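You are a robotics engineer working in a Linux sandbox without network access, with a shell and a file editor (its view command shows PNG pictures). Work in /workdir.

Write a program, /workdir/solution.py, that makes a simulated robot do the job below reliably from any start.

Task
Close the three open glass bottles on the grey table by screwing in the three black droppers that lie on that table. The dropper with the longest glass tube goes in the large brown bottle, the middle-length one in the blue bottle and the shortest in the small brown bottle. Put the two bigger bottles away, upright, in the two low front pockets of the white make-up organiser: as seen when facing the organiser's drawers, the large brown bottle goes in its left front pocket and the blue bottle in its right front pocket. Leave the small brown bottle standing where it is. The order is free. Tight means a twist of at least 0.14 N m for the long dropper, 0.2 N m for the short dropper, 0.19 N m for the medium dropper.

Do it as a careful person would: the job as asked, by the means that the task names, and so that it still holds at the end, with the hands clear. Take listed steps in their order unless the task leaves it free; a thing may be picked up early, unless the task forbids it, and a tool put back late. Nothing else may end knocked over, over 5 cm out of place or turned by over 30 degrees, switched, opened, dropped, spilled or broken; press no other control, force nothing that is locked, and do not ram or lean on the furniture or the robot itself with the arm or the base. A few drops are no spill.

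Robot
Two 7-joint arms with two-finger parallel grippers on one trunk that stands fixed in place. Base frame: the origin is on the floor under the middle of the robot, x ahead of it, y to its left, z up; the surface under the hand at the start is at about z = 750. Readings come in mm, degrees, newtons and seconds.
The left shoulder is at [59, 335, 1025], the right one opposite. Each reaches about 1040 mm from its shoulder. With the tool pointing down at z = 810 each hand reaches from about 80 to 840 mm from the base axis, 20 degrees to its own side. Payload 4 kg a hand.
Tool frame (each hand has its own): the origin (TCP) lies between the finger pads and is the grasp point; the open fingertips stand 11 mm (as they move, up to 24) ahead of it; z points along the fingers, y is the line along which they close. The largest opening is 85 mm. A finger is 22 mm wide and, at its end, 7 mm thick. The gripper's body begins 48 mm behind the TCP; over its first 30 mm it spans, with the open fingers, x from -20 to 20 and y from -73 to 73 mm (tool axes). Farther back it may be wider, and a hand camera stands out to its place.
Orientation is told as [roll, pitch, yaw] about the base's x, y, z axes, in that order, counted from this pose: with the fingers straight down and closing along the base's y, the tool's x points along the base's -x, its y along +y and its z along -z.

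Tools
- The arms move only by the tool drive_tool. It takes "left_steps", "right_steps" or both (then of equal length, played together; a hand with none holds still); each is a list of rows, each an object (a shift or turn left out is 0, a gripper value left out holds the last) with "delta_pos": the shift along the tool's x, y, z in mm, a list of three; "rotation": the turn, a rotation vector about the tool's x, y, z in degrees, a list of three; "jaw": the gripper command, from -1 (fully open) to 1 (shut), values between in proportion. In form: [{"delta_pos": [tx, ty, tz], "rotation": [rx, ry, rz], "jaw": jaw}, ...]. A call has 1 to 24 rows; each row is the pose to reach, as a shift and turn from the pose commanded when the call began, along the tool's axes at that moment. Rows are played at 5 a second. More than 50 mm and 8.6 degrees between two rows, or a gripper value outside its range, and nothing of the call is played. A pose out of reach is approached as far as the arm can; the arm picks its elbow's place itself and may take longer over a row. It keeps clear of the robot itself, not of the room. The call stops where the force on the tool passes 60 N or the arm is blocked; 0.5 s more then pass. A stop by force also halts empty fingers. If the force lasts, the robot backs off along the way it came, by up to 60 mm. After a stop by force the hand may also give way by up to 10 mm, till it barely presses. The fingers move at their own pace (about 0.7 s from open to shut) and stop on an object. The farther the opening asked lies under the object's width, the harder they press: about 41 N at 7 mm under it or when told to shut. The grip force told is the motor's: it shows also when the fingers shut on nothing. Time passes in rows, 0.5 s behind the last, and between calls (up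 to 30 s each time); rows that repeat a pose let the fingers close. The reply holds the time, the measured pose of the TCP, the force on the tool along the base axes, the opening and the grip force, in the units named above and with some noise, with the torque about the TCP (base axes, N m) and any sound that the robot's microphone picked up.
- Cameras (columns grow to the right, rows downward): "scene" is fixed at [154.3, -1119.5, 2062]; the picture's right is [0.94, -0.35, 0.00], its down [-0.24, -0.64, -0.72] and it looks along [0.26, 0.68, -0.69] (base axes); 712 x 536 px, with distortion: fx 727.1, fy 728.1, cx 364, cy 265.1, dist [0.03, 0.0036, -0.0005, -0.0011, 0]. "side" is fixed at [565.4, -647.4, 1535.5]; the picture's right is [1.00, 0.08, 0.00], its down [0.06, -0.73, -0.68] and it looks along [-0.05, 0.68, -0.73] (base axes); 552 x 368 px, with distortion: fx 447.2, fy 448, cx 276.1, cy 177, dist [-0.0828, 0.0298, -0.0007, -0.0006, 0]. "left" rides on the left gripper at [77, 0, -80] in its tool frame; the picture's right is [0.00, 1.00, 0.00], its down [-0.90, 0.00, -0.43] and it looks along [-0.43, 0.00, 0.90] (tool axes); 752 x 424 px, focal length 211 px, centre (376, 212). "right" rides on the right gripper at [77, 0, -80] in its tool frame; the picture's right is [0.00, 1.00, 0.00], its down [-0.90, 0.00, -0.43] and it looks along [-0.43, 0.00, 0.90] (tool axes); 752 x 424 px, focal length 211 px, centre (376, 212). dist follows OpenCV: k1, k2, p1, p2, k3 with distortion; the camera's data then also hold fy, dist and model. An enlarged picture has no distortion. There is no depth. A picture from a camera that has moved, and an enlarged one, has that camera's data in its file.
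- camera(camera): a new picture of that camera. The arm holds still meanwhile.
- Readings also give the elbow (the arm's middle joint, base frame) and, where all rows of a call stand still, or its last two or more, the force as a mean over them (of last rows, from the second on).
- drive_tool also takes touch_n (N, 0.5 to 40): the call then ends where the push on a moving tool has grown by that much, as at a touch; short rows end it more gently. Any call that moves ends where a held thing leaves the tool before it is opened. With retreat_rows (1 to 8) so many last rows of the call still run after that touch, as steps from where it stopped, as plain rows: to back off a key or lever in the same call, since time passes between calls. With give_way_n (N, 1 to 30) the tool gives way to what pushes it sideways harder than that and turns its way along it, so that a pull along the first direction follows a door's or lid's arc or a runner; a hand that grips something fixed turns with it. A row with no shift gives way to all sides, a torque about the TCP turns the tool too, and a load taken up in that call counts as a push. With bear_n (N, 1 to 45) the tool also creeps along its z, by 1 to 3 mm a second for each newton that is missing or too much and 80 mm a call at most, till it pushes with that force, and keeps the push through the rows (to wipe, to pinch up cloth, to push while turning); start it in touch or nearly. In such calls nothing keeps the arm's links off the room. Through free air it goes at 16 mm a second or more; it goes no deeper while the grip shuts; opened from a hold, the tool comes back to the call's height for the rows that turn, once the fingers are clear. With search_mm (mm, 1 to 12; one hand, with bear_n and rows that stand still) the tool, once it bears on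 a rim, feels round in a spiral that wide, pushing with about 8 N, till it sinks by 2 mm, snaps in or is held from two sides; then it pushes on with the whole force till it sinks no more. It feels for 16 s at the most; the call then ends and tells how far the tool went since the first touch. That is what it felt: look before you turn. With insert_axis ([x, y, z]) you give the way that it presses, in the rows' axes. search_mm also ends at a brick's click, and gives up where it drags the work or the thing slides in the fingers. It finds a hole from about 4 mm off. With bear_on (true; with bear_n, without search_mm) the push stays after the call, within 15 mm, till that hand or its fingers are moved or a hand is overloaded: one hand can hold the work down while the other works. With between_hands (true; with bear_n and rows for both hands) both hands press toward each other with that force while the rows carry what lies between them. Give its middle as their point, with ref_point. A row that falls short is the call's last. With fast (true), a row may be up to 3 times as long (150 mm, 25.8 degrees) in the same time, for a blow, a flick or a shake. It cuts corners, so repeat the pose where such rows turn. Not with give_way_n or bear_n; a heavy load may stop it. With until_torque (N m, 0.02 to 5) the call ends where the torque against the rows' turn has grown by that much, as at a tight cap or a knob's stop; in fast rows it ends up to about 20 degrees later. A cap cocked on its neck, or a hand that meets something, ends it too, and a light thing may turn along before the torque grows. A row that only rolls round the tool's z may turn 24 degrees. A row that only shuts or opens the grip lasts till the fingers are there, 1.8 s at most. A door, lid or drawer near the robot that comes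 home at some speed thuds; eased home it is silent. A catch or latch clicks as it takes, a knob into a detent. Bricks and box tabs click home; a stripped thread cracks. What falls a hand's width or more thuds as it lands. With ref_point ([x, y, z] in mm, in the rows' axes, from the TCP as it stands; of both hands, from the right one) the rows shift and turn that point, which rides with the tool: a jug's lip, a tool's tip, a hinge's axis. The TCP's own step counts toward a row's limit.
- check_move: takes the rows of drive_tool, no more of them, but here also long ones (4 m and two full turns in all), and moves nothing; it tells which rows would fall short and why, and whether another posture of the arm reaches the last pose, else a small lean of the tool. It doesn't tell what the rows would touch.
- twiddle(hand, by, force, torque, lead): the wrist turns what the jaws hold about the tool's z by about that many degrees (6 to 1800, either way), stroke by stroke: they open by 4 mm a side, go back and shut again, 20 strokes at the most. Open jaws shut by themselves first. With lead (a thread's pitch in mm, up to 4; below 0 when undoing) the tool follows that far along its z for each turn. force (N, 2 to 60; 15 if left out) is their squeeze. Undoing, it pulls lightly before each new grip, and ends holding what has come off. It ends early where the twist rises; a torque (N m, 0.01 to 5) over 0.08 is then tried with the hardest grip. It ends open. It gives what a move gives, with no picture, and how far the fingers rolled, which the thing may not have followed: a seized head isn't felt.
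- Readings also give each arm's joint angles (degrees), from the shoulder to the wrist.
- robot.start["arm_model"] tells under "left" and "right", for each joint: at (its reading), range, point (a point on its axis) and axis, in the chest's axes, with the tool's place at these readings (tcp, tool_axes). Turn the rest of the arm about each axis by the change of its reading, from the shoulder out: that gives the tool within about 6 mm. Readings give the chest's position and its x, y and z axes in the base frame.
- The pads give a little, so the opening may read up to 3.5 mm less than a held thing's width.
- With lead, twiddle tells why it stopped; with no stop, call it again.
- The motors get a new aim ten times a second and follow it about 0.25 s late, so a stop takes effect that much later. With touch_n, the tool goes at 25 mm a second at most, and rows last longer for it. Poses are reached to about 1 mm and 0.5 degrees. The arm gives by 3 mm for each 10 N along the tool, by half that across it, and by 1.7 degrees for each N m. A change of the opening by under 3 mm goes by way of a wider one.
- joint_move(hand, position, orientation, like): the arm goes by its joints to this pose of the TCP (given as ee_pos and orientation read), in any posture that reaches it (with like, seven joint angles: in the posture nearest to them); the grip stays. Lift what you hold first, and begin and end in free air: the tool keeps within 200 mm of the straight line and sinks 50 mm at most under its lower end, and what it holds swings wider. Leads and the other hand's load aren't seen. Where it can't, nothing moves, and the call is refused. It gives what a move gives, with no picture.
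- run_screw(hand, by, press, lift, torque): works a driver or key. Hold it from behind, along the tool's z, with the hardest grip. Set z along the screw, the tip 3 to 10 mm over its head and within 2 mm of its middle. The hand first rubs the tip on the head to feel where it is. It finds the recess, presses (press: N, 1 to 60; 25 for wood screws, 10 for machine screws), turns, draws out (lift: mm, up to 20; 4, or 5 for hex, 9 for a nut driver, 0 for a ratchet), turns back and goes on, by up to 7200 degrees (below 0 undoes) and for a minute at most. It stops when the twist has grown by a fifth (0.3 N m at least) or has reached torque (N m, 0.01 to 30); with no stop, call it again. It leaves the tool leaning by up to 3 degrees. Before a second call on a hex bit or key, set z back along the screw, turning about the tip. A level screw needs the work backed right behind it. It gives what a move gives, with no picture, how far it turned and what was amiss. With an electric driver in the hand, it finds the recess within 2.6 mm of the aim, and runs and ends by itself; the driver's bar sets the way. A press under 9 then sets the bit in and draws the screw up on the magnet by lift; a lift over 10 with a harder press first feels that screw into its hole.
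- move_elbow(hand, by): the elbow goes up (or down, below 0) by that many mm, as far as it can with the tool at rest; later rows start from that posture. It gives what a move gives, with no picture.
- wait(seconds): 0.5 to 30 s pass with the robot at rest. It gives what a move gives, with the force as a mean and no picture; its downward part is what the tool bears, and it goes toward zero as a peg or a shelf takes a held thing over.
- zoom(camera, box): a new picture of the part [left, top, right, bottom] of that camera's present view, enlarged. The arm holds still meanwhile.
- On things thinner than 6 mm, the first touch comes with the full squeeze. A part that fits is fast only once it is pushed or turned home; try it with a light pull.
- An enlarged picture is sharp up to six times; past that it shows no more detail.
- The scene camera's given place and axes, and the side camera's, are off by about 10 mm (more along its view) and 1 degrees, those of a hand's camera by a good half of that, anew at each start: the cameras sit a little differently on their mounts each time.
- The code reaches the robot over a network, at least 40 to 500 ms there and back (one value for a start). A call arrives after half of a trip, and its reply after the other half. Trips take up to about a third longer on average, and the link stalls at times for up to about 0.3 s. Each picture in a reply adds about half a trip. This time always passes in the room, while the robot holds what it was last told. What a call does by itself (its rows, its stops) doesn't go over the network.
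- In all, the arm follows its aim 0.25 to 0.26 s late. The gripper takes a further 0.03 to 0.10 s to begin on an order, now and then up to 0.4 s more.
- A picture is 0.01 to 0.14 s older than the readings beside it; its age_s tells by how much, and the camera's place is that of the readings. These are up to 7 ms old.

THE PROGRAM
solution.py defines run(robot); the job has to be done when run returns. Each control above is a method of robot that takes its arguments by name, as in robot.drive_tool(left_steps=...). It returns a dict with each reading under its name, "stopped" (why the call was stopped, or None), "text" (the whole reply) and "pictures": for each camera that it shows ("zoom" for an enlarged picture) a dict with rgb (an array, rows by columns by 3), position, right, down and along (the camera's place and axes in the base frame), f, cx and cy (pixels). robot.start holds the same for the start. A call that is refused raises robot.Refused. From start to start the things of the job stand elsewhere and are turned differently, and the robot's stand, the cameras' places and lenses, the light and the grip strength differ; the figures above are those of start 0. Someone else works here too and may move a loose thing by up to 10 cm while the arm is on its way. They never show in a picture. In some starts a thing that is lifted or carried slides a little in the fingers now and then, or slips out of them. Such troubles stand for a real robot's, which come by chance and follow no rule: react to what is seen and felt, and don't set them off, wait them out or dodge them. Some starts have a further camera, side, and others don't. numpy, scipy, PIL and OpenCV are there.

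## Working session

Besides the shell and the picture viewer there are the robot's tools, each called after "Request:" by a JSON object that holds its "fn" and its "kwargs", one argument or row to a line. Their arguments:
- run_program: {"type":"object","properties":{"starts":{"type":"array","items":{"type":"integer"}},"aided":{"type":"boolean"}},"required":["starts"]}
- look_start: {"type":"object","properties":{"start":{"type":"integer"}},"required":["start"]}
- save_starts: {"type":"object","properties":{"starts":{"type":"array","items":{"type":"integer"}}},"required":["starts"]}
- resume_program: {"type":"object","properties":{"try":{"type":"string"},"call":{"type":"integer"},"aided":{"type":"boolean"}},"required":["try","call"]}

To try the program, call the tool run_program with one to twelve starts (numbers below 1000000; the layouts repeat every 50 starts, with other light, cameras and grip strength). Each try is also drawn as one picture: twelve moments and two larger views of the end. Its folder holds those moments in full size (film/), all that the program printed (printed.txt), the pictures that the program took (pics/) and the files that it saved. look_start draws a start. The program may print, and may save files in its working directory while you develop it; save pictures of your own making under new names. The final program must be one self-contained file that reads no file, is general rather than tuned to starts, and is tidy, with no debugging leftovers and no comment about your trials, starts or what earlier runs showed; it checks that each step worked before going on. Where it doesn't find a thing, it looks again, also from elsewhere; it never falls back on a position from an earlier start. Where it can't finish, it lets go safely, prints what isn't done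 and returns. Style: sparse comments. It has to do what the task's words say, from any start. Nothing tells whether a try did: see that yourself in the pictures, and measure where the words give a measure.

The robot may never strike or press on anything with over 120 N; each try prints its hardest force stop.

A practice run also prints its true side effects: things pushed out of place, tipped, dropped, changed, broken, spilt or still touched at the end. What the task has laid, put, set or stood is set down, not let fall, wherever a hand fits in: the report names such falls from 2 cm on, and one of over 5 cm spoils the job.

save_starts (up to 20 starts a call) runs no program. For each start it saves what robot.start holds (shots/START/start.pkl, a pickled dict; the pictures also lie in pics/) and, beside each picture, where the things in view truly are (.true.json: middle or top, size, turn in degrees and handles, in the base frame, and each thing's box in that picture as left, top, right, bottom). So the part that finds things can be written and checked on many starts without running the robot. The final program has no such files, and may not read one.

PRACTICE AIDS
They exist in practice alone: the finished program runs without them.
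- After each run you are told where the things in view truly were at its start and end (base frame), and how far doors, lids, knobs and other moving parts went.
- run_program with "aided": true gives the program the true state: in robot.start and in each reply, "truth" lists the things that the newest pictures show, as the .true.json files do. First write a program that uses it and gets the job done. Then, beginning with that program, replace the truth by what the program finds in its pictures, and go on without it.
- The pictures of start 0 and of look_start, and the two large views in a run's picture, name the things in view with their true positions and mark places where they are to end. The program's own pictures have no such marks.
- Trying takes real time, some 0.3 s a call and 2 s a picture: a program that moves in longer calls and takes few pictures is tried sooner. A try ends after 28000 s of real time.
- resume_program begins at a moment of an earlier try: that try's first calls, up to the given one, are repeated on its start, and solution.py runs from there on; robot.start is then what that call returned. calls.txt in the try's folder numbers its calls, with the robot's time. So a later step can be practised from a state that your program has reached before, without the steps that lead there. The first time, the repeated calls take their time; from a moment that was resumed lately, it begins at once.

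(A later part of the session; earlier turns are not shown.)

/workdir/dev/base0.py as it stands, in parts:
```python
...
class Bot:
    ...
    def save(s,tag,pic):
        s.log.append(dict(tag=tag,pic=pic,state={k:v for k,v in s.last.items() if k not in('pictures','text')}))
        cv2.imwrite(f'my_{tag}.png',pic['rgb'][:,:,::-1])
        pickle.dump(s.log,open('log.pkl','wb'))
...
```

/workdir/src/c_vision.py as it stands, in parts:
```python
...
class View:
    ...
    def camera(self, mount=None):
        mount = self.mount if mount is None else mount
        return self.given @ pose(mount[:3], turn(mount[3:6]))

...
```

View /workdir/runs/042_start116/film.png

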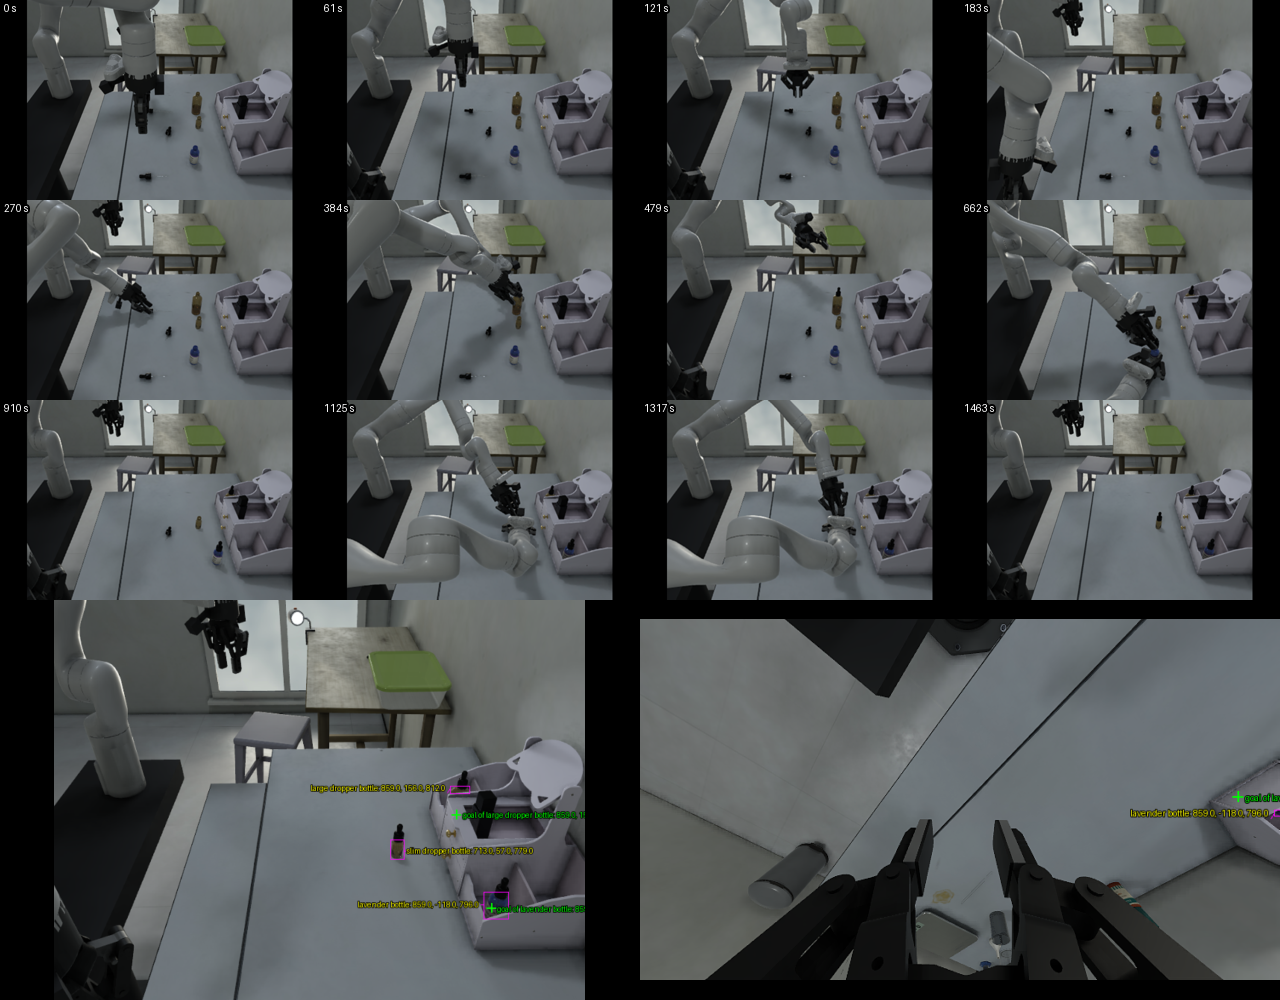

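```bash
cd /workdir; ls runs/042_start116 runs/042_start116/film; ls runs/042_start116/pics | wc -l; head -5 runs/042_start116/calls.txt; wc -l runs/042_start116/calls.txt; cat runs/042_start116/printed.txt; wc -l src/*
```

```text
runs/042_start116:
calls.txt
film
film.png
pics
printed.txt
solution.py

runs/042_start116/film:
00_0s.png
01_61s.png
02_121s.png
03_183s.png
04_270s.png
05_384s.png
06_479s.png
07_662s.png
08_910s.png
09_1125s.png
10_1317s.png
11_1463s.png
234
1 4.7 s joint_move
2 9.0 s joint_move
3 11.0 s drive_tool
4 12.9 s drive_tool
5 21.1 s joint_move
685 runs/042_start116/calls.txt
The large brown bottle is closed with the long dropper, to a twist of 0.25 N m.
The blue bottle is closed with the medium dropper, to a twist of 0.29 N m.
Setback: the blue bottle slid in the fingers, and was set down on the way
The small brown bottle is closed with the short dropper, to a twist of 0.33 N m.
Done: all three bottles are closed and in their places.
  201 src/a_geom.py
  355 src/b_world.py
  384 src/c_vision.py
  114 src/d_find.py
  273 src/d_look.py
  238 src/e_plan.py
  494 src/f_job.py
 2059 total
```

```bash
cd /workdir; python - <<'E'
from PIL import Image, ImageDraw
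import glob
fs=sorted(glob.glob('runs/042_start116/film/*.png'))
print(Image.open(fs[0]).size)
W=Image.new('RGB',(4*320,3*320))
for i,f in enumerate(fs):
    im=Image.open(f).convert('RGB'); w,h=im.size
    c=im.crop((int(w*0.80),int(h*0.30),w,int(h*0.30)+int(w*0.2))).resize((320,320),Image.LANCZOS)
    ImageDraw.Draw(c).text((3,3),f.split('/')[-1],fill=(255,255,0))
    W.paste(c,(i%4*320,i//4*320))
W.save('/tmp/m.png')
E
cat src/b_world.py
```

```text
(640, 400)


# ---------------------------------------------------------------- the things of the job

SKIRT = 12.7  # how far a tight collar reaches down over the neck
SEATED = 9.4  # the same before its thread takes
PITCH = 2.7
SURE = 0.04  # N m by which a measured twist has to pass what tight means
ASKEW = 250.0  # a collar that binds within so many degrees sits askew, and is turned back


class Thing:
    """Something loose; place is its frame in the room, or None while it is held or not found."""
    place = None

    def balls(self):
        return moved_balls(self.place, self.shape())


class Dropper(Thing):
    """A dropper; its frame has z along the glass tube from the middle of the collar's rim."""

    def __init__(self, name, tube):
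        self.name, self.tube = name, tube

    def shape(self):
        balls = [(0, 0, -9, 12), (0, 0, -25, 7), (0, 0, -36, 7)]
        return np.array(balls + [(0, 0, z, 4) for z in np.linspace(4, self.tube - 3, 10)], float)

    def collar(self, place):
        return place

    def fits(self, length):
        """Whether a measured length, if there is one, is that of its tube."""
        return length is not None and abs(length - self.tube) < 7


class Bottle(Thing):
    """A glass bottle; its frame has z up its axis from the middle of its foot."""

    def __init__(self, name, colour, radius, shoulder, height, dropper, tight, pocket):
        self.name, self.colour, self.dropper, self.tight, self.pocket = name, colour, dropper, tight, pocket
        self.radius, self.shoulder, self.height = radius, shoulder, height
        self.capped = self.closed = False
        self.turned = 0.0  # how far its dropper has been screwed in
        self.stowed = not pocket
        self.home = None  # where it ends if it has no pocket

    def shape(self):
        r = self.radius
        balls = [(0, 0, z, r + 1) for z in np.linspace(r, self.shoulder, 8)] + [(0, 0, self.height - 9, 11.5)]
        balls += [(0.7 * r * x, 0.7 * r * y, 0.4 * r, 0.4 * r) for x, y in ((1, 0), (-1, 0), (0, 1), (0, -1))]
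        if self.capped:
            balls += [(0, 0, self.height + z, r) for z, r in ((0, 11.5), (13, 7), (23, 7))]
        return np.array(balls, float)

    def collar(self, place):
        """The frame of its dropper when that is screwed in."""
        return place @ pose((self.height - SKIRT) * UP, turn((180, 0, 0)))

    def done(self):
        return self.closed and self.stowed and self.standing()

    def standing(self):
        return self.place is not None and self.place[2, 2] > 0.9


def the_bottles():
    return [Bottle("large brown bottle", "brown", 21.0, 82.0, 111.0, Dropper("long dropper", 89.6), 0.14, 1),
            Bottle("blue bottle", "blue", 16.2, 52.0, 79.0, Dropper("medium dropper", 57.6), 0.19, -1),
            Bottle("small brown bottle", "brown", 12.3, 36.0, 58.0, Dropper("short dropper", 36.6), 0.20, 0)]


# Boxes (low and high corner) in the organiser's frame: x into it, y to its left, z up,
# from the middle of the foot of its front.
ORGANISER_BOXES = np.array(
    [((0, -81, 0), (185, 81, 124)), ((-24, -14, 22), (0, 16, 122)), ((25, -60, 0), (80, 60, 178)),
     ((85, -85, 0), (185, 85, 260)), ((0, -192, 0), (9, 192, 76)), ((83, -192, 0), (185, 192, 112)),
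     ((0, -192, 0), (185, 192, 5)), ((185, -2000, 0), (400, 2000, 2000)),
     ((-60, -2000, 0), (185, -340, 220)), ((-60, 340, 0), (185, 2000, 220))]
    + [((x, y, 0), (x + 28, y + 7, top)) for y in (-192, 185) for x, top in ((0, 92), (28, 106), (56, 118))], float)
POCKET = np.array([45.0, 137.0, 7.0])
# What is kept clear of until the table has been seen, in the base's axes from the table's height.
UNSEEN_BOXES = np.array([((0, -2000, 0), (2000, 2000, 140)), ((720, -2000, 0), (2000, 2000, 270))], float)


class Room:
    """What is known of the table and of what stands on it."""

    def __init__(self, table):
        self.table = table
        self.organiser = None
        self.things = []

    def goal(self, bottle):
        """Where a bottle's foot is to end."""
        return carry(self.organiser, POCKET * (1, bottle.pocket, 1)) if bottle.pocket else bottle.home

    def before(self, point):
        """Whether a point lies on the robot's side of the organiser, or beside it."""
        x, y, _ = (-1, 0, 0) if self.organiser is None else carry(inverse(self.organiser), point)
        return x < 0 or abs(y) > 200

    def gap(self, balls, apart=(), table=True):
        """The least distance from the balls to the room, leaving out the things named apart."""
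        gap = (balls[:, 2] - balls[:, 3]).min() - self.table if table else np.inf
        frame, boxes = self.organiser, ORGANISER_BOXES
        if frame is None:
            frame, boxes = pose(self.table * UP), UNSEEN_BOXES
        p = carry(inverse(frame), balls[:, :3])[:, None]
        out = np.maximum(np.maximum(boxes[:, 0] - p, p - boxes[:, 1]), 0)
        gap = min(gap, (np.sqrt((out ** 2).sum(2)) - balls[:, 3:]).min())
        others = [t.balls() for t in self.things if t.place is not None and t not in apart]
        return min(gap, ball_gap(balls, np.vstack(others))) if others else gap


# ---------------------------------------------------------------- moving

REST = np.array([340.0, 440.0, 1030.0])


class Mover:
    """Plans and makes the moves of both arms."""

    def __init__(self, robot):
        self.robot = robot
        self.state = robot.start
        self.arms = {h: Arm(robot.start, h) for h in HANDS}
        self.room = Room(750.0)
        self.aim = {h: self.tool(h) for h in HANDS}
        self.held = {h: None for h in HANDS}
        self.grip = {h: None for h in HANDS}
        self.random = np.random.default_rng(0)

    def call(self, name, **arguments):
        try:
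            reply = getattr(self.robot, name)(**arguments)
        except self.robot.Refused as refusal:
            raise Refusal(f"{name} was refused: {refusal}") from refusal
        self.state = {**self.state, **reply}
        return reply

    def tool(self, hand):
        angles = Rotation.from_euler("xyz", self.state[hand + "_orientation"], degrees=True)
        return pose(self.state[hand + "_ee_pos"], angles.as_matrix() @ TOOL_DOWN)

    def joints(self, hand):
        return np.array(self.state[hand + "_joint angles"], float)

    def opening(self, hand):
        return float(np.clip(self.state[hand + "_width"], 0, 85))

    def take(self, hand, thing):
        """From now on the thing rides with the hand; grip is its frame in the tool."""
        self.held[hand], self.grip[hand], thing.place = thing, inverse(self.tool(hand)) @ thing.place, None

    def body(self, hand, q=None, opening=None):
        """The arm, its hand and what that holds, as balls."""
        q = self.joints(hand) if q is None else q
        own = hand_balls(self.opening(hand) if opening is None else opening)
        if self.held[hand] is not None:
            own = np.vstack([own, moved_balls(self.grip[hand], self.held[hand].shape())])
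        return np.vstack([moved_balls(self.arms[hand].chain(q)[0], own), self.arms[hand].balls(q)])

    def postures(self, hand, goal):
        """Joint angles that reach the goal, with the elbow up and out, the easiest first."""
        arm, s = self.arms[hand], SIDE[hand]
        wrist = carry(goal, (0, 0, -310)) - arm.points[1]
        if norm(wrist) > 728:
            return []
        found = []
        for twist, roll, bend in itertools.product((-45, -5, -85), (30, -120), (70, -70)):
            seed = np.array([-s * bearing(wrist) + twist * 0.7, 35, twist, 90, roll, bend, 0.0])
            axes = arm.chain(seed)[0][:3, :3].T @ goal[:3, :3]
            seed[6] = s * bearing([axes[0, 0] + axes[1, 1], axes[1, 0] - axes[0, 1]])
            q = arm.solve(goal, seed)
            if q is not None and arm.slack(wrap(q)) > 5 and all(np.abs(wrap(q - f)).max() > 12 for f in found):
                found.append(wrap(q))
        return sorted(found, key=lambda q: self.strain(hand, q))

    def strain(self, hand, q):
        arm = self.arms[hand]
        return (abs(q[2] + 40) / 40 + 3 * max(0.0, 1 - arm.slack(q) / 35) + 2 * max(0.0, 1 - abs(q[5]) / 25)
                + (0.5 if q[5] < 0 else 0.0) + max(0.0, q[1] - 70) / 20)

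    def follow(self, hand, q, path):
        """The postures along a path of the tool, or None where the arm can't follow it."""
        arm, postures = self.arms[hand], []
        for T in path:
            nearest = arm.solve(T, q, rounds=8)
            if nearest is None or arm.slack(nearest) < 6 or nearest[3] < 14 or np.abs(nearest - q).max() > 35:
                return None
            q = nearest
            postures.append(q)
        return postures

    def plan(self, hand, path, other=None):
        """The best posture from which the arm follows the path, clear of the room and of the balls other."""
        best = None
        for q in self.postures(hand, path[0])[:4]:
            postures = self.follow(hand, q, path)
            if postures is None:
                continue
            links = np.vstack([self.arms[hand].balls(p) for p in postures[::2] + postures[-1:]])
            if self.room.gap(links) < 15 or (other is not None and ball_gap(links, other) < 25):
                continue
            strain = max(self.strain(hand, p) for p in postures)
            if best is None or strain < best[0]:
                best = (strain, postures)
        return best

    def route(self, hand, goal, direct=True):
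        """Joint-space corners of a free way to a posture."""
        arm, start = self.arms[hand], self.joints(hand)
        other = self.body(OTHER[hand])

        def room_for(q):
            balls = self.body(hand, q)
            own = balls[:-14]
            return min(self.room.gap(balls), ball_gap(balls, other) - 10,
                       (own[:, 0] - own[:, 3]).min() - 190, ball_gap(own, balls[-14:-9]) - 10)

        ends = [(q, min(room_for(q) - 3, 30)) for q in (start, goal)]

        def free(a, b):
            count = int(np.abs(b - a).max() / 3) + 2
            for k in self.random.permutation(count):
                q = a + (b - a) * k / (count - 1)
                need = min([30] + [gap + 0.3 * np.abs(q - end).max() for end, gap in ends])
                if room_for(q) < need:
                    return False
            return True

        if direct and free(start, goal):
            return [goal]

        def raised(q, rise):
            T = arm.chain(q)[0]
            postures = self.follow(hand, q, between(T, shifted(T, (-0.4 * rise, SIDE[hand] * 0.3 * rise, rise))))
            return q if postures is None else postures[-1]

        for rise in (60, 140, 220) if direct else ():
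            a, b = raised(start, rise), raised(goal, rise)
            for corners in ([b], [a], [a, b]):
                way = [start] + corners + [goal]
                if all(free(*leg) for leg in zip(way, way[1:])):
                    return way[1:]
        a, b = raised(start, 80), raised(goal, 80)
        a, b = a if free(start, a) else start, b if free(b, goal) else goal
        for attempt in range(300):
            via = a + (b - a) * self.random.uniform(0.2, 0.8) + self.random.normal(0, 10 + attempt / 8, 7)
            if arm.slack(via) > 8 and -110 < via[2] < 10 and free(a, via) and free(via, b):
                return [q for q in (a, via, b) if q is not start and q is not goal] + [goal]
        raise NoWay(f"no free way for the {hand} arm")

    def travel(self, hand, goal):
        """Go by the joints to a posture; by another way where the robot refuses one."""
        for attempt in range(5):
            corners = self.route(hand, goal, attempt == 0)
            if all(self.stretch(hand, q) for corner in corners for q in self.legs(hand, corner)):
                return
        raise NoWay(f"the {hand} arm refuses a move")

    def legs(self, hand, goal):
        """Postures on the way to a goal, between which the tool goes nearly straight."""
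        for count in range(1, 8):
            legs = np.linspace(self.joints(hand), goal, count + 1)
            if all(self.nearly_straight(self.arms[hand], a, b) for a, b in zip(legs, legs[1:])):
                break
        return legs[1:]

    def stretch(self, hand, q):
        """One straight move in joint space, shortened by rows while the robot refuses it; False where it can't be."""
        arm = self.arms[hand]
        goal = arm.chain(q)[0]
        angles = Rotation.from_matrix(goal[:3, :3] @ TOOL_DOWN).as_euler("xyz", degrees=True)
        for share in (0.35, 0.5, 1.0):
            try:
                self.call("joint_move", hand=hand, position=goal[:3, 3].tolist(), orientation=angles.tolist(),
                          like=q.tolist())
                self.aim[hand] = self.tool(hand) if self.state["stopped"] else goal
                break
            except Refusal:
                log('refused', hand, self.joints(hand), q)
                begin = self.joints(hand)
                part = begin + (q - begin) * share
                corners = [arm.chain(p)[0] for p in np.linspace(begin, part, 8)[1:]]
                path = [T for a, b in zip([self.aim[hand]] + corners, corners) for T in between(a, b, 25)]
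                postures = self.follow(hand, begin, path)
                if postures is None or np.abs(postures[-1] - part).max() > 30:
                    return False
                if self.drive(hand, path):
                    break
        if self.state["stopped"]:
            raise Trouble(f"the {hand} arm was stopped: {self.state['stopped']}")
        return True

    def reach(self, hand, goal):
        """Go to a pose in free air; False where there is no room or no way."""
        other = self.body(OTHER[hand])
        plan = self.plan(hand, [goal], other)
        if plan is None:
            return False
        balls = self.body(hand, plan[1][0])
        if min(self.room.gap(balls), ball_gap(balls, other)) < 20:
            return False
        try:
            self.travel(hand, plan[1][0])
        except NoWay:
            return False
        return True

    def resting(self, hand):
        return norm(self.tool(hand)[:3, 3] - REST * (1, SIDE[hand], 1)) < 15

    def rest(self, hand):
        """Take a hand out of the way, to its own side."""
        return self.resting(hand) or self.reach(hand, pose(REST * (1, SIDE[hand], 1), slant(SIDE[hand] * 50, 0)))

    @staticmethod
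    def nearly_straight(arm, a, b):
        way = np.array([arm.chain(q)[0][:3, 3] for q in np.linspace(a, b, 9)])
        off = np.linalg.norm(way - np.linspace(way[0], way[-1], 9), axis=1).max()
        return off < 120 and way[:, 2].min() > min(way[0, 2], way[-1, 2]) - 30

    def drive(self, hand, poses, opening=None, **options):
        """Play one row for each pose; gives why it stopped, if it did."""
        for first in range(0, len(poses), 24):
            rows = []
            for T in poses[first:first + 24]:
                step = inverse(self.aim[hand]) @ T
                rows.append({"delta_pos": step[:3, 3].tolist(), "rotation": turn_of(step[:3, :3]).tolist()})
                if opening is not None:
                    rows[-1]["jaw"] = float(np.clip(1 - opening / 42.5, -1, 1))
            self.call("drive_tool", **{hand + "_steps": rows}, **options)
            self.aim[hand] = self.tool(hand) if self.state["stopped"] else T
            if self.state["stopped"]:
                break
        return self.state["stopped"]

    def glide(self, hand, goal, step=40.0, angle=7.0, **options):
        return self.drive(hand, between(self.aim[hand], goal, step, angle), **options)

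    def jaws(self, hand, opening):
        self.drive(hand, [self.aim[hand]], opening)
        return self.opening(hand)

    def settle(self, hand, goal, within=0.6):
        """Take out what the arm is off from a pose close by."""
        for _ in range(5):
            now = self.tool(hand)
            off, spin = goal[:3, 3] - now[:3, 3], turn_of(goal[:3, :3] @ now[:3, :3].T)
            if norm(off * (1, 1, 0.6)) < within and norm(spin) < within:
                break
            self.glide(hand, pose(self.aim[hand][:3, 3] + 0.7 * off, turn(0.7 * spin) @ self.aim[hand][:3, :3]))
```

View /tmp/m.png

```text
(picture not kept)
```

```bash
cd /workdir; cat src/f_job.py
```

```text
# ---------------------------------------------------------------- the job

class Job:
    def __init__(self, robot):
        self.mover = Mover(robot)
        self.room = self.mover.room
        self.bottles = the_bottles()
        self.eyes = Eyes(self.mover, self.bottles)
        self.room.things = self.bottles + self.eyes.droppers
        self.missed = []  # places where a thing did not show, each with the place of the hand that looked
        self.grasps = {}  # how each hand last picked something up
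        self.exits = {}  # for each hand at work: the opening and the shifts by which it leaves

    # Grasping and letting go

    def miss(self, hand, thing, place):
        """A thing does not show at its place; that counts, unless a new search has found it there since."""
        sight = np.concatenate([place[:3, 3], self.mover.tool(hand)[:3, 3]])
        if not any(norm(sight - other) < 10 for other in self.missed):
            self.missed.append(sight)
            raise Trouble(f"the {thing.name} is not where it was")
        thing.place = place

    def look_again(self, hand, thing):
        """Make sure that a thing is still where it was."""
        before = thing.place
        self.mover.call("wait", seconds=0.5)
        seen = self.eyes.spot_bottle(hand, thing) if thing in self.bottles else self.eyes.spot_dropper(hand, thing)
        if not seen or norm((thing.collar(thing.place) - thing.collar(before))[:3, 3]) > 7 \
                or thing.place[:3, 2] @ before[:3, 2] < 0.98:
            self.miss(hand, thing, before)

    def come_to(self, hand, thing, posture, opening, way):
        """Bring open fingers round a thing; way gives the path for the place where it is seen."""
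        mover = self.mover
        mover.jaws(hand, opening)
        mover.travel(hand, posture)
        for other in self.eyes.gone(hand, thing):
            self.miss(hand, other, other.place)
        self.look_again(hand, thing)
        high, first = mover.aim[hand], way(thing.place)[0]
        self.exits[hand] = (opening, [(high[2, 3] - first[2, 3]) * UP])
        mover.glide(hand, first, step=20)
        self.look_again(hand, thing)
        path = way(thing.place)
        self.exits[hand][1].insert(0, (path[0] - path[-1])[:3, 3])
        if not mover.drive(hand, path[:-1], touch_n=5):
            mover.settle(hand, path[-2], 1.0)
            mover.glide(hand, shifted(mover.aim[hand], (path[-1] - path[-2])[:3, 3]), touch_n=5)
        if norm((mover.tool(hand) - path[-1])[:3, 3]) > 4:
            raise Trouble(f"the {hand} hand touched something on its way to the {thing.name}")
        mover.settle(hand, path[-1])

    def shut_on(self, hand, width, name):
        found = self.mover.jaws(hand, 0)
        if not width - 4 < found < width + 2.5:
            raise Trouble(f"the {hand} hand shut to {found:.0f} mm, which is not the {name}")
        return found

    def leave(self, hand):
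        """Open, and draw back."""
        if hand in self.exits:
            opening, shifts = self.exits.pop(hand)
            self.mover.held[hand] = None
            self.mover.jaws(hand, opening)
            for shift in shifts:
                self.mover.glide(hand, shifted(self.mover.aim[hand], shift), step=15)

    def rest(self):
        for hand in sorted(HANDS, key=lambda h: -self.mover.tool(h)[2, 3]) * 2:
            self.mover.rest(hand)

    # Droppers

    def pick(self, thing, hand, grasp=SLANTING):
        """Take up a lying dropper, or a fallen bottle, by the collar."""
        mover = self.mover
        posture = plan_pick(mover, hand, thing, thing.collar(thing.place), grasp)
        if posture is None:
            raise NoWay(f"there is no room to pick up the {thing.name}")
        self.come_to(hand, thing, posture, grasp.opening, lambda place: pick_path(thing.collar(place), grasp))
        log('dropper', lying_values(thing.collar(thing.place)), truth=thing)
        self.shut_on(hand, 2 * COLLAR_RADIUS, thing.name)
        mover.take(hand, thing)
        self.grasps[hand] = grasp
        mover.grip[hand][1, 3] -= thing.collar(mover.grip[hand])[1, 3]
        for rise in (35, 35):
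            mover.glide(hand, shifted(mover.aim[hand], rise * UP), step=10)
            self.check_grip(hand)
        del self.exits[hand]

    def check_grip(self, hand):
        if self.mover.opening(hand) < 17:
            raise Trouble(f"the {self.mover.held[hand].name} has slipped in the {hand} hand")

    def lay_down(self, hand, thing, picker=None):
        """Lay a held dropper on the table where the picker can take it up."""
        mover, grasp = self.mover, self.grasps[hand]._replace(roll=0)
        spots = free_spots(self.room, (560, SIDE[hand] * 20, self.room.table), 45, [])
        for spot, direction in itertools.product(spots[:150:3], (-SIDE[picker or hand] * 35, 0)):
            head = lying([*spot + COLLAR_RADIUS * UP, direction, 0])
            if self.room.gap(moved_balls(head, thing.shape()), table=False) > 35:
                posture = plan_pick(mover, hand, thing, head, grasp)
                if posture is not None and (picker is None or plan_pick(mover, picker, thing, head) is not None):
                    break
        else:
            raise NoWay(f"there is no room to lay down the {thing.name}")
        mover.travel(hand, posture)
        path = pick_path(head, grasp)
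        mover.glide(hand, path[0], step=20, touch_n=3)
        self.exits[hand] = (grasp.opening, [130 * UP])
        mover.glide(hand, path[-1], step=4, touch_n=3)
        self.leave(hand)
        thing.place = head

    def relay(self, bottle, picker):
        """Move a bottle's dropper that can't be picked up as it lies; failing that, the bottle in its way."""
        dropper = bottle.dropper
        way = any_grasp(self.mover, dropper, FROM_TOP + [SLANTING])
        if way is not None:
            self.pick(dropper, *way)
            return self.lay_down(way[0], dropper, picker)
        for other in self.bottles:
            if (other is bottle or not other.pocket) and other.standing() \
                    and ball_gap(other.balls(), dropper.balls()[:3]) < 35:
                return self.make_room(other)
        raise NoWay(f"there is no room to pick up the {dropper.name}")

    # Closing a bottle

    def close(self, bottle):
        """Close a bottle; or, where that can't be done as things lie, move one of them so that it can."""
        mover, dropper = self.mover, bottle.dropper
        options = [s for s in (plan_station(mover, bottle, bottle.place[:3, 3], w) for w in HANDS) if s]
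        if not options:
            return self.make_room(bottle)
        options.sort(key=lambda s: -s.ease)
        station = next((s for s in options if bottle.capped
                        or plan_pick(mover, s.worker, dropper, dropper.place) is not None), None)
        if station is None:
            return self.relay(bottle, options[0].worker)
        log('station', vars(station))
        worker = station.worker
        if bottle.capped:
            mover.jaws(worker, WIDE)
        else:
            self.pick(dropper, worker)
        mover.travel(worker, station.working)
        self.hold(bottle, station)
        self.exits[worker] = (WIDE, [60 * UP, station.back])
        if bottle.capped:
            mover.glide(worker, shifted(mover.aim[worker], -station.back), step=15)
            rim = bottle.collar(bottle.place)[:3, 3]
            if mover.glide(worker, turn_pose(rim, station.second, PICK_LEAN), step=5, touch_n=4):
                raise Trouble(f"the {worker} hand touched something on its way to the {dropper.name}")
        else:
            self.insert(bottle, station)
        twist = self.screw(bottle, station)
        bottle.closed = True
        print(f"The {bottle.name} is closed with the {dropper.name}, to a twist of {twist:.2f} N m.")
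        self.leave(worker)
        self.leave(station.holder)

    def make_room(self, bottle):
        """Carry a bottle to where both hands can work on it."""
        for spot in free_spots(self.room, bottle.place[:3, 3], 70, [bottle])[:60:6]:
            if any(plan_station(self.mover, bottle, spot, w) for w in HANDS) and plan_carry(self.mover, bottle, spot):
                bottle.stowed = False
                return self.carry(bottle, spot)
        raise NoWay(f"there is no room to close the {bottle.name}")

    def hold(self, bottle, station):
        mover, hand = self.mover, station.holder
        self.come_to(hand, bottle, station.holding, 2 * bottle.radius + 14,
                     lambda place: hold_path(place[:3, 3], station.hold))
        self.shut_on(hand, 2 * bottle.radius, bottle.name)
        self.eyes.spot_bottle(hand, bottle)
        tool = mover.tool(hand)
        aside = carry(inverse(tool), carry(bottle.place, bottle.height * UP))[1]
        bottle.place = shifted(bottle.place, -aside * tool[:3, 1] * (1, 1, 0))

    def measure_grip(self, bottle, station):
        """See with the holder's camera how the dropper lies in the worker's fingers."""
        mover, hand, dropper = self.mover, station.worker, bottle.dropper
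        mouth = carry(bottle.place, bottle.height * UP)
        high, grip = mouth + (dropper.tube + HOVER) * UP, mover.grip[hand]
        views, tools = [], []
        for rise, direction in ((ABOVE, station.second), (0, station.second), (0, station.first)):
            self.check_grip(hand)
            if mover.glide(hand, upright(grip, high + rise * UP, direction), step=15, touch_n=4):
                raise Trouble(f"the {dropper.name} touched something above the bottle")
            mover.call("wait", seconds=0.5)
            shown = [mouth + 5 * UP, mouth + min(62, dropper.tube + HOVER) * UP]
            views.append(self.eyes.close(station.holder, shown, 6) or self.eyes.wide(station.holder))
            tools.append(mover.tool(hand))
        found, strength = fit_tube(views[1:], tools[1:], views[0], grip, dropper.tube)
        log('grip', found[:3, 3], found[:3, 2], strength * 100, held=(hand, dropper, found))
        if strength < 0.008:
            raise Trouble(f"the tube of the {dropper.name} does not show above the bottle")
        mover.grip[hand] = found

    def insert(self, bottle, station):
        """Bring the tube into the bottle and the collar over its neck; where that fails, draw the tube out again."""
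        mover, hand = self.mover, station.worker
        waiting = mover.aim[hand]
        try:
            self.enter(bottle, station)
            self.seat(bottle, station)
        except FAULTS:
            mover.glide(hand, shifted(mover.aim[hand], (waiting - mover.aim[hand])[2, 3] * UP), step=10)
            mover.glide(hand, waiting, step=15)
            del self.exits[hand]
            raise
        bottle.capped, mover.held[hand] = True, None

    def lower(self, bottle, station, start, by, step, within):
        """Lower the dropper till it touches something; start and the result are its rim's offsets from the mouth."""
        mover, hand = self.mover, station.worker
        mouth, grip = carry(bottle.place, bottle.height * UP), mover.grip[hand]
        begin = upright(grip, mouth + start, station.first)
        mover.glide(hand, shifted(mover.aim[hand], (begin - mover.tool(hand))[2, 3] * UP), step=10)
        mover.settle(hand, begin, within)
        mover.glide(hand, shifted(mover.aim[hand], -by * UP), step=step, touch_n=3)
        self.check_grip(hand)
        return carry(mover.tool(hand), grip[:3, 3]) - mouth

    def enter(self, bottle, station):
        """Bring the tube into the bottle; after a miss measure again, and at last feel round for the mouth."""
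        mover, hand, tube = self.mover, station.worker, bottle.dropper.tube

        def goes_in(aside):
            height = self.lower(bottle, station, (tube + 8) * UP + aside, tube + 4, 4, 0.8)[2]
            log('tube in', height)
            if height > 8:
                mover.glide(hand, shifted(mover.aim[hand], (tube + HOVER - height) * UP), step=10)
            return height <= 8

        for _ in range(3):
            width = mover.opening(hand)
            self.measure_grip(bottle, station)
            if abs(mover.opening(hand) - width) < 0.25 and goes_in(0):
                return
        if not any(goes_in(3 * heading(station.hold[0] + direction)) for direction in (0, 180, 90, 270)):
            raise Trouble(f"the tube of the {bottle.dropper.name} does not go into the bottle")

    def seat(self, bottle, station):
        """Feel for the place where the collar drops over the neck."""
        # Each landing on the lip makes it less likely that the neck is there; the holder sees depth less well.
        places = level_grid(5, 0.25)
        deep = places @ heading(station.hold[0])
        likely = np.exp(-deep ** 2 / 4.5 - ((places ** 2).sum(1) - deep ** 2) / 1.6)
        for _ in range(20):
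            aside = places[ndimage.gaussian_filter(likely.reshape(41, 41), 3).argmax()]
            rim = self.lower(bottle, station, 3 * UP + aside, 18, 1.5, 0.5)
            log('collar', rim)
            if rim[2] < -SEATED / 2:
                return
            likely *= 1 - 0.9 * np.exp(-(np.linalg.norm((places - rim)[:, :2], axis=1) / 1.3) ** 4)
        raise Trouble(f"the collar of the {bottle.dropper.name} does not go over the neck")

    def twist(self, hand, axis, count):
        """The clockwise twist that a hand puts on an upright axis, as a mean of so many readings."""
        mover, readings = self.mover, []
        for _ in range(count):
            mover.call("wait", seconds=0.5)
            lever = (mover.tool(hand)[:3, 3] - axis) / 1000
            readings.append(mover.state[hand + "_ft_torque"][2] + np.cross(lever, mover.state[hand + "_mean force"])[2])
        return float(np.mean(readings))

    def regrip(self, station, rim, direction):
        """Open, swing round the collar and grip it anew."""
        mover, hand = self.mover, station.worker
        goal, now = turn_pose(rim, direction, station.lean), mover.aim[hand]
        swing = wrap(direction - bearing(now[:3, 2]))
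        count = int(abs(swing) / 7.5) + 1
        path = [swung(now, rim, swing * k / count * UP) for k in range(1, count + 1)]
        mover.jaws(hand, LOOSE)
        mover.drive(hand, path[:-1] + between(path[-1], goal, 15))
        mover.settle(hand, goal, 1.0)
        self.shut_on(hand, 2 * COLLAR_RADIUS, "collar")

    def stroke(self, bottle, station, rim, sense, torque):
        """Turn the collar along its thread, in (sense 1) or out (-1); gives why it stopped, if it did."""
        mover, hand = self.mover, station.worker
        begin, facing = mover.aim[hand], bearing(mover.tool(hand)[:3, 2])
        stopped = mover.drive(hand, [shifted(swung(begin, rim, -a * UP), -a / 360 * PITCH * UP)
                                     for a in sense * np.arange(5, station.stroke + 1, 5)], until_torque=torque)
        bottle.turned = max(bottle.turned + wrap(facing - bearing(mover.tool(hand)[:3, 2])), 0.0)
        return stopped

    def screw(self, bottle, station):
        """Screw the collar down, stroke by stroke; gives the twist that it took."""
        mover, hand = self.mover, station.worker
        rim = carry(bottle.place, (bottle.height - SKIRT + 1) * UP)
        for count in range(int(1200 / station.stroke)):
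            self.regrip(station, rim, station.first)
            if count < 2 or bottle.turned < 110:
                mover.glide(hand, shifted(mover.aim[hand], -2 * UP), step=1, touch_n=2)
            if not self.stroke(bottle, station, rim, 1, 0.15):
                continue
            log('stroke', bottle.turned, truth=bottle.dropper)
            if bottle.turned < ASKEW:
                for _ in range(int(bottle.turned / station.stroke) + 2):
                    self.regrip(station, rim, station.first - station.stroke)
                    self.stroke(bottle, station, rim, -1, 0.5)
                continue
            twist = self.tighten(bottle, station, rim)
            if twist > bottle.tight + SURE:
                return twist
        raise Trouble(f"the {bottle.dropper.name} does not screw down tight")

    def tighten(self, bottle, station, rim):
        """Turn on in small steps till the twist is well over what tight means; gives the greatest twist."""
        mover, hand = self.mover, station.worker
        wanted = max(1.5 * bottle.tight, bottle.tight + 0.1)
        self.regrip(station, rim, station.first)
        seen = []
        for _ in range(int(station.stroke / 2)):
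            mover.glide(hand, swung(mover.aim[hand], rim, -2 * UP))
            seen.append(self.twist(hand, rim, 1))
            if seen[-1] > bottle.tight + SURE:
                seen[-1] = self.twist(hand, rim, 4)
            if seen[-1] >= wanted or (len(seen) > 7 and max(seen[-5:]) < 0.09):
                break
        log('twist', np.array(seen) * 100, truth=bottle.dropper)
        return max(seen)

    # Carrying a bottle

    def carry(self, bottle, goal):
        """Carry a bottle by its collar, or its neck, and set it down at a place."""
        mover, plan = self.mover, plan_carry(self.mover, bottle, goal)
        if plan is None:
            raise NoWay(f"there is no way to carry the {bottle.name}")
        hand, posture, grasp, corners, end = plan
        planned = bottle.place
        self.come_to(hand, bottle, posture, WIDE, lambda place: approach(shifted(grasp, (place - planned)[:3, 3])))
        width = self.shut_on(hand, 2 * COLLAR_RADIUS if bottle.capped else 19, bottle.name)
        grasp = mover.aim[hand]
        mover.take(hand, bottle)
        back = [grasp]  # the way back to the last place with free table below
        mishap = "met something"
        for corner in [shifted(grasp, (corners[0] - grasp)[2, 3] * UP)] + corners[1:]:
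            stopped = mover.glide(hand, corner, step=10)
            log('  leg', mover.opening(hand), stopped)
            if mover.opening(hand) < 5:
                raise Trouble(f"the {bottle.name} has slipped out of the {hand} hand")
            if stopped:
                break
            over_goal = norm((corner - end)[:2, 3]) < 1
            back = [corner] + (back if over_goal else [])
            slid = abs(mover.opening(hand) - width) > 0.25 or mover.state[hand + "_gripper_force"] < 12
            if slid and not over_goal:
                mishap = "slid in the fingers"
                break
        else:
            if self.set_down(hand, end):
                mover.call("wait", seconds=0.5)
                if not self.eyes.spot_bottle(hand, bottle):
                    raise Trouble(f"the {bottle.name} does not stand where it was set down")
                return
        mover.drive(hand, through([mover.aim[hand]] + back), touch_n=6)
        self.set_down(hand, shifted(mover.aim[hand], (grasp - mover.aim[hand])[2, 3] * UP))
        raise Trouble(f"the {bottle.name} {mishap}, and was set down on the way")

    def set_down(self, hand, end):
        """Lower a held bottle till it stands, and let go; False where it meets something too early."""
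        mover = self.mover
        mover.glide(hand, shifted(end, -6 * UP), step=4, touch_n=3)
        log('down', mover.tool(hand)[2, 3] - end[2, 3], bool(mover.state['stopped']), mover.opening(hand))
        if mover.tool(hand)[2, 3] - end[2, 3] > SAG + 4:
            return False
        mover.held[hand].place = pose((end @ mover.grip[hand])[:3, 3])
        self.exits[hand] = (LOOSE, [retreat(end)])
        self.leave(hand)
        return True

    def stand_up(self, bottle):
        """Set a fallen bottle on its foot again."""
        way = any_grasp(self.mover, bottle, FALLEN)
        if way is None:
            raise NoWay(f"there is no room to pick up the {bottle.name}")
        bottle.stowed = False
        self.pick(bottle, *way)
        self.put_bottle(way[0], bottle)

    def put_bottle(self, hand, bottle):
        """Stand a held bottle on a free spot of the table."""
        mover = self.mover
        spots = free_spots(self.room, (640, 100 * bottle.pocket, self.room.table), 65, [])
        plan = plan_setting(mover, hand, bottle, mover.grip[hand], spots[:90:3])
        if plan is None:
            raise NoWay(f"there is no room to set down the {bottle.name}")
        posture, end = plan
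        mover.travel(hand, posture)
        if not self.set_down(hand, end):
            raise Trouble(f"the {bottle.name} met something before it stood")

    # The whole

    def let_go(self):
        """Put down what is held, and take the hands out of the way."""
        mover = self.mover
        for hand in sorted(HANDS, key=lambda h: -mover.tool(h)[2, 3]):
            if mover.opening(hand) < 5:
                mover.held[hand] = None
            if mover.held[hand] is None:
                self.leave(hand)
        for hand, thing in mover.held.items():
            if thing is not None:
                self.exits.pop(hand, None)
                mover.rest(OTHER[hand])
                (self.put_bottle if thing in self.bottles else self.lay_down)(hand, thing)
        self.rest()

    def recover(self):
        """Let go safely and see anew where everything is."""
        self.let_go()
        self.eyes.review()

    def step(self, bottle):
        self.let_go()
        if bottle.place is None or (bottle.dropper.place is None and not bottle.capped):
            raise Unseen(f"the {bottle.name} or its dropper is not to be seen")
        for other in self.bottles:
            if other.stowed and other.standing():
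                other.home = other.place[:3, 3]
        if not bottle.standing():
            self.stand_up(bottle)
        elif not bottle.closed:
            self.close(bottle)
        else:
            self.carry(bottle, self.room.goal(bottle))
            bottle.stowed = True

    def work(self):
        """Take the next step for one bottle after the other, till a last look finds all done or nothing helps."""
        setbacks, reviewed = dict.fromkeys(self.bottles, 0), False
        for _ in range(40):
            left = [b for b in self.bottles if not b.done() and setbacks[b] < 8]
            if not left and reviewed:
                break
            reviewed = not left
            if left:
                bottle = min(left, key=lambda b: setbacks[b] // 4)
                try:
                    log('step', bottle.name, save=True)
                    self.step(bottle)
                    continue
                except FAULTS as fault:
                    log('TROUBLE', repr(fault), save=True)
                    print(f"Setback: {fault}")
                    setbacks[bottle] += 2 if isinstance(fault, NoWay) else 3 if isinstance(fault, Unseen) else 1
            persist(self.recover)

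    def begin(self):
        self.rest()
        for hand in HANDS:
            self.mover.jaws(hand, 10)
        self.eyes.survey()
        log('survey', self.eyes.mounts, self.room.table, self.room.organiser[:3, 3])

    def left_undone(self):
        for bottle in self.bottles:
            if not bottle.closed:
                yield f"the {bottle.name} is not closed"
            if not (bottle.stowed and bottle.standing()):
                yield f"the {bottle.name} was not seen standing in its place"
        yield from (f"the {hand} hand still holds the {thing.name}" for hand, thing in self.mover.held.items() if thing)

    def run(self):
        if persist(self.begin):
            self.work()
        persist(self.let_go)
        undone = "; ".join(self.left_undone())
        print(f"Not done: {undone}." if undone else "Done: all three bottles are closed and in their places.")


def persist(action):
    """Try something up to three times; True once it has worked."""
    for _ in range(3):
        try:
            action()
            return True
        except FAULTS as fault:
            log('TROUBLE in', action.__name__, repr(fault))
            print(f"Setback: {fault}")
    return False


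def run(robot):
    Job(robot).run()
```

```bash
cd /workdir; awk '$2>960' runs/042_start116/calls.txt | awk '{printf "%s:%s:%s ", $1,$2,substr($4,1,5)} END{print ""}' | fold -w 220; ls runs/042_start116/pics | tail -40 | tr '\n' ' '
python - <<'E'
from PIL import Image
a=[Image.open(f'runs/042_start116/film/{n}.png').convert('RGB').resize((960,600),Image.LANCZOS).crop((300,0,960,600)) for n in ('09_1125s','10_1317s')]
W=Image.new('RGB',(1320,600)); W.paste(a[0],(0,0)); W.paste(a[1],(660,0)); W.save('/tmp/m.png')
E
```

```text
428:961.8:joint 429:963.8:drive 430:967.9:joint 431:971.8:joint 432:973.4:wait 433:974.0:camer 434:975.9:wait 435:976.5:zoom 436:978.4:drive 437:979.9:wait 438:980.6:zoom 439:983.5:drive 440:985.2:drive 441:987.0:drive 4
42:988.5:drive 443:990.0:drive 444:993.1:drive 445:996.1:drive 446:1002.0:drive 447:1004.3:drive 448:1005.7:drive 449:1007.8:drive 450:1009.3:wait 451:1009.8:zoom 452:1014.2:joint 453:1018.0:joint 454:1020.7:drive 455:10
33.2:joint 456:1034.8:wait 457:1035.3:camer 458:1037.2:wait 459:1038.9:wait 460:1039.5:zoom 461:1041.4:drive 462:1043.0:wait 463:1044.6:wait 464:1045.1:zoom 465:1049.8:drive 466:1051.1:drive 467:1052.8:drive 468:1054.6:d
rive 469:1056.4:drive 470:1068.2:joint 471:1069.6:drive 472:1074.6:joint 473:1076.1:wait 474:1076.7:camer 475:1078.4:wait 476:1079.0:zoom 477:1081.6:drive 478:1083.2:wait 479:1083.8:zoom 480:1086.7:drive 481:1088.0:drive
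 482:1089.8:drive 483:1092.0:drive 484:1092.5:zoom 485:1097.1:drive 486:1098.7:wait 487:1099.2:zoom 488:1102.8:drive 489:1104.3:wait 490:1104.9:zoom 491:1108.0:drive 492:1109.6:wait 493:1110.3:zoom 494:1113.0:drive 495:1
114.3:drive 496:1117.6:drive 497:1119.0:drive 498:1120.4:drive 499:1121.6:drive 500:1124.9:drive 501:1126.3:drive 502:1127.6:drive 503:1129.0:drive 504:1130.8:drive 505:1134.2:drive 506:1135.7:drive 507:1138.5:drive 508:
1140.0:drive 509:1141.8:drive 510:1145.4:drive 511:1146.8:drive 512:1149.8:drive 513:1151.4:drive 514:1154.9:drive 515:1156.4:drive 516:1159.2:drive 517:1160.7:drive 518:1164.1:drive 519:1165.7:drive 520:1168.7:drive 521
:1170.2:drive 522:1173.7:drive 523:1175.2:drive 524:1178.0:drive 525:1179.4:drive 526:1182.8:drive 527:1184.2:drive 528:1187.3:drive 529:1188.7:drive 530:1192.2:drive 531:1193.7:drive 532:1197.3:drive 533:1199.4:drive 53
4:1200.6:drive 535:1202.2:drive 536:1204.9:drive 537:1206.5:drive 538:1208.4:drive 539:1209.9:drive 540:1211.1:drive 541:1212.7:wait 542:1213.9:drive 543:1215.4:wait 544:1216.7:drive 545:1218.4:wait 546:1219.6:drive 547:
1221.2:wait 548:1222.7:wait 549:1224.2:wait 550:1225.7:wait 551:1227.3:wait 552:1228.5:drive 553:1230.0:wait 554:1231.2:drive 555:1232.9:wait 556:1234.4:wait 557:1236.0:wait 558:1237.6:wait 559:1239.1:wait 560:1240.4:dri
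ve 561:1241.9:wait 562:1243.5:wait 563:1245.0:wait 564:1246.6:wait 565:1248.1:wait 566:1249.3:drive 567:1250.8:wait 568:1252.3:wait 569:1253.9:wait 570:1255.4:wait 571:1257.0:wait 572:1258.3:drive 573:1259.9:wait 574:126
1.4:wait 575:1262.9:wait 576:1264.5:wait 577:1266.0:wait 578:1267.3:drive 579:1268.8:wait 580:1270.3:wait 581:1271.8:wait 582:1273.4:wait 583:1275.0:wait 584:1276.3:drive 585:1277.8:wait 586:1279.5:wait 587:1281.0:wait 5
88:1282.6:wait 589:1284.1:wait 590:1285.5:drive 591:1287.0:wait 592:1288.5:wait 593:1290.1:wait 594:1291.8:wait 595:1293.4:wait 596:1294.6:drive 597:1296.1:wait 598:1297.7:wait 599:1299.2:wait 600:1300.7:wait 601:1302.3:
wait 602:1303.5:drive 603:1305.1:wait 604:1306.6:wait 605:1308.1:wait 606:1309.7:wait 607:1311.3:wait 608:1312.5:drive 609:1314.0:wait 610:1315.5:wait 611:1317.1:wait 612:1318.6:wait 613:1320.1:wait 614:1321.4:drive 615:
1323.0:wait 616:1324.6:wait 617:1326.2:wait 618:1327.7:wait 619:1329.3:wait 620:1330.5:drive 621:1332.1:wait 622:1333.6:wait 623:1335.2:wait 624:1336.7:wait 625:1338.3:wait 626:1339.6:drive 627:1341.2:wait 628:1342.7:wai
t 629:1344.3:wait 630:1345.8:wait 631:1347.3:wait 632:1348.6:drive 633:1350.1:wait 634:1351.3:drive 635:1353.0:wait 636:1354.3:drive 637:1355.9:wait 638:1357.1:drive 639:1358.7:wait 640:1359.9:drive 641:1361.6:wait 642:1
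362.9:drive 643:1364.5:wait 644:1365.8:drive 645:1367.3:wait 646:1368.9:wait 647:1370.5:wait 648:1372.0:wait 649:1373.6:wait 650:1374.8:drive 651:1376.3:wait 652:1377.9:wait 653:1379.4:wait 654:1380.9:wait 655:1382.5:wai
t 656:1383.7:drive 657:1385.2:wait 658:1386.7:wait 659:1388.2:wait 660:1389.8:wait 661:1391.3:wait 662:1392.5:drive 663:1394.0:wait 664:1395.6:wait 665:1397.2:wait 666:1398.7:wait 667:1400.2:wait 668:1401.8:drive 669:140
4.0:drive 670:1406.2:drive 671:1407.8:drive 672:1410.4:drive 673:1412.8:drive 674:1417.8:joint 675:1422.1:joint 676:1430.5:joint 677:1438.8:joint 678:1440.3:wait 679:1440.7:camer 680:1441.9:zoom 681:1443.2:zoom 682:1444.
2:zoom 683:1446.1:zoom 684:1454.9:joint 685:1463.0:joint 
472_zoom.json 472_zoom.png 480_right.json 480_right.png 482_zoom.json 482_zoom.png 485_zoom.json 485_zoom.png 498_zoom.json 498_zoom.png 505_left.json 505_left.png 508_zoom.json 508_zoom.png 512_zoom.json 512_zoom.png 523_right.json 523_right.png 525_zoom.json 525_zoom.png 528_zoom.json 528_zoom.png 533_zoom.json 533_zoom.png 536_zoom.json 536_zoom.png 539_zoom.json 539_zoom.png 542_zoom.json 542_zoom.png 733_left.json 733_left.png 734_zoom.json 734_zoom.png 735_zoom.json 735_zoom.png 736_zoom.json 736_zoom.png 737_zoom.json 737_zoom.png 
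```

View /tmp/m.png

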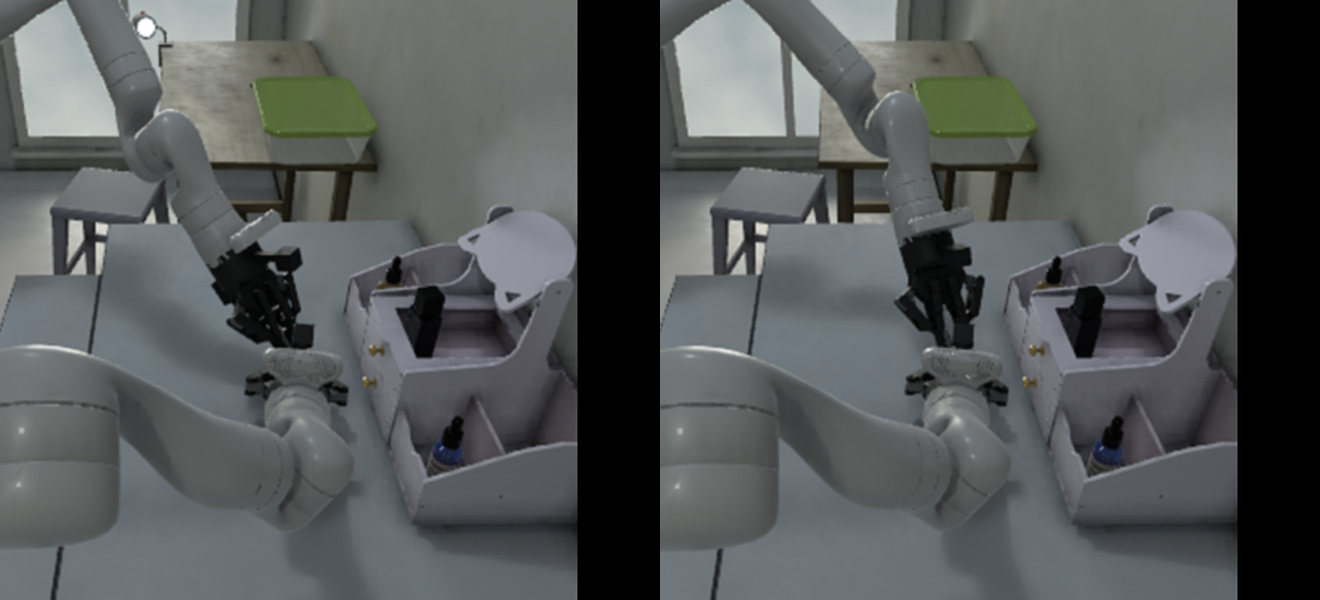

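```bash
cd /workdir; cat > solution.py <<'E'
def run(robot):
    for k in range(100):
        r = robot.wait(seconds=30)
        if k % 5 == 4:
            r = robot.camera(camera="scene")
            print(round(r["time"]), [str(t)[:400] for t in r.get("truth", []) if "mirror" in str(t)][:1])
E
```

```text
(no output)
```

Request:
{"fn": "run_program", "kwargs": {
  "starts": [116],
  "aided": true
}}

```text
start 116: the program crashed; ended at 156 s after 6 calls; force stops 0; side effects: none; picture: runs/043_start116/film.png
truly, at the start (base frame, mm): large dropper bottle middle [717.0, 156.0, 805.0], turned 135.0 degrees; lavender bottle middle [672.0, -117.0, 789.0], turned -67.0 degrees; slim dropper bottle middle [713.0, 58.0, 779.0], turned 164.0 degrees; organiser left front pocket top [859.0, 153.0, 757.0], turned -90.0 degrees; long dropper middle [546.0, 160.0, 758.0], turned -90.0 degrees; medium dropper middle [529.0, -180.0, 760.0], turned -90.0 degrees; short dropper middle [584.0, 15.0, 761.0], turned 165.0 degrees; perfume cap middle [864.0, 35.0, 909.0], turned -82.0 degrees
truly, at the end (base frame, mm): large dropper bottle middle [717.0, 156.0, 805.0], turned 135.0 degrees; lavender bottle middle [672.0, -117.0, 789.0], turned -67.0 degrees; slim dropper bottle middle [713.0, 58.0, 779.0], turned 164.0 degrees; organiser left front pocket top [859.0, 153.0, 757.0], turned -90.0 degrees; long dropper middle [546.0, 160.0, 758.0], turned -90.0 degrees; medium dropper middle [529.0, -180.0, 760.0], turned -90.0 degrees; short dropper middle [584.0, 15.0, 761.0], turned 165.0 degrees; perfume cap middle [864.0, 35.0, 909.0], turned -82.0 degrees
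Traceback (most recent call last):
  File "solution.py", line 6, in run
    print(round(r["time"]), [str(t)[:400] for t in r.get("truth", []) if "mirror" in str(t)][:1])
                ~^^^^^^^^
KeyError: 'time'
```

```bash
cd /workdir; cp dev/final_v4.py solution.py
```

```text
(no output)
```

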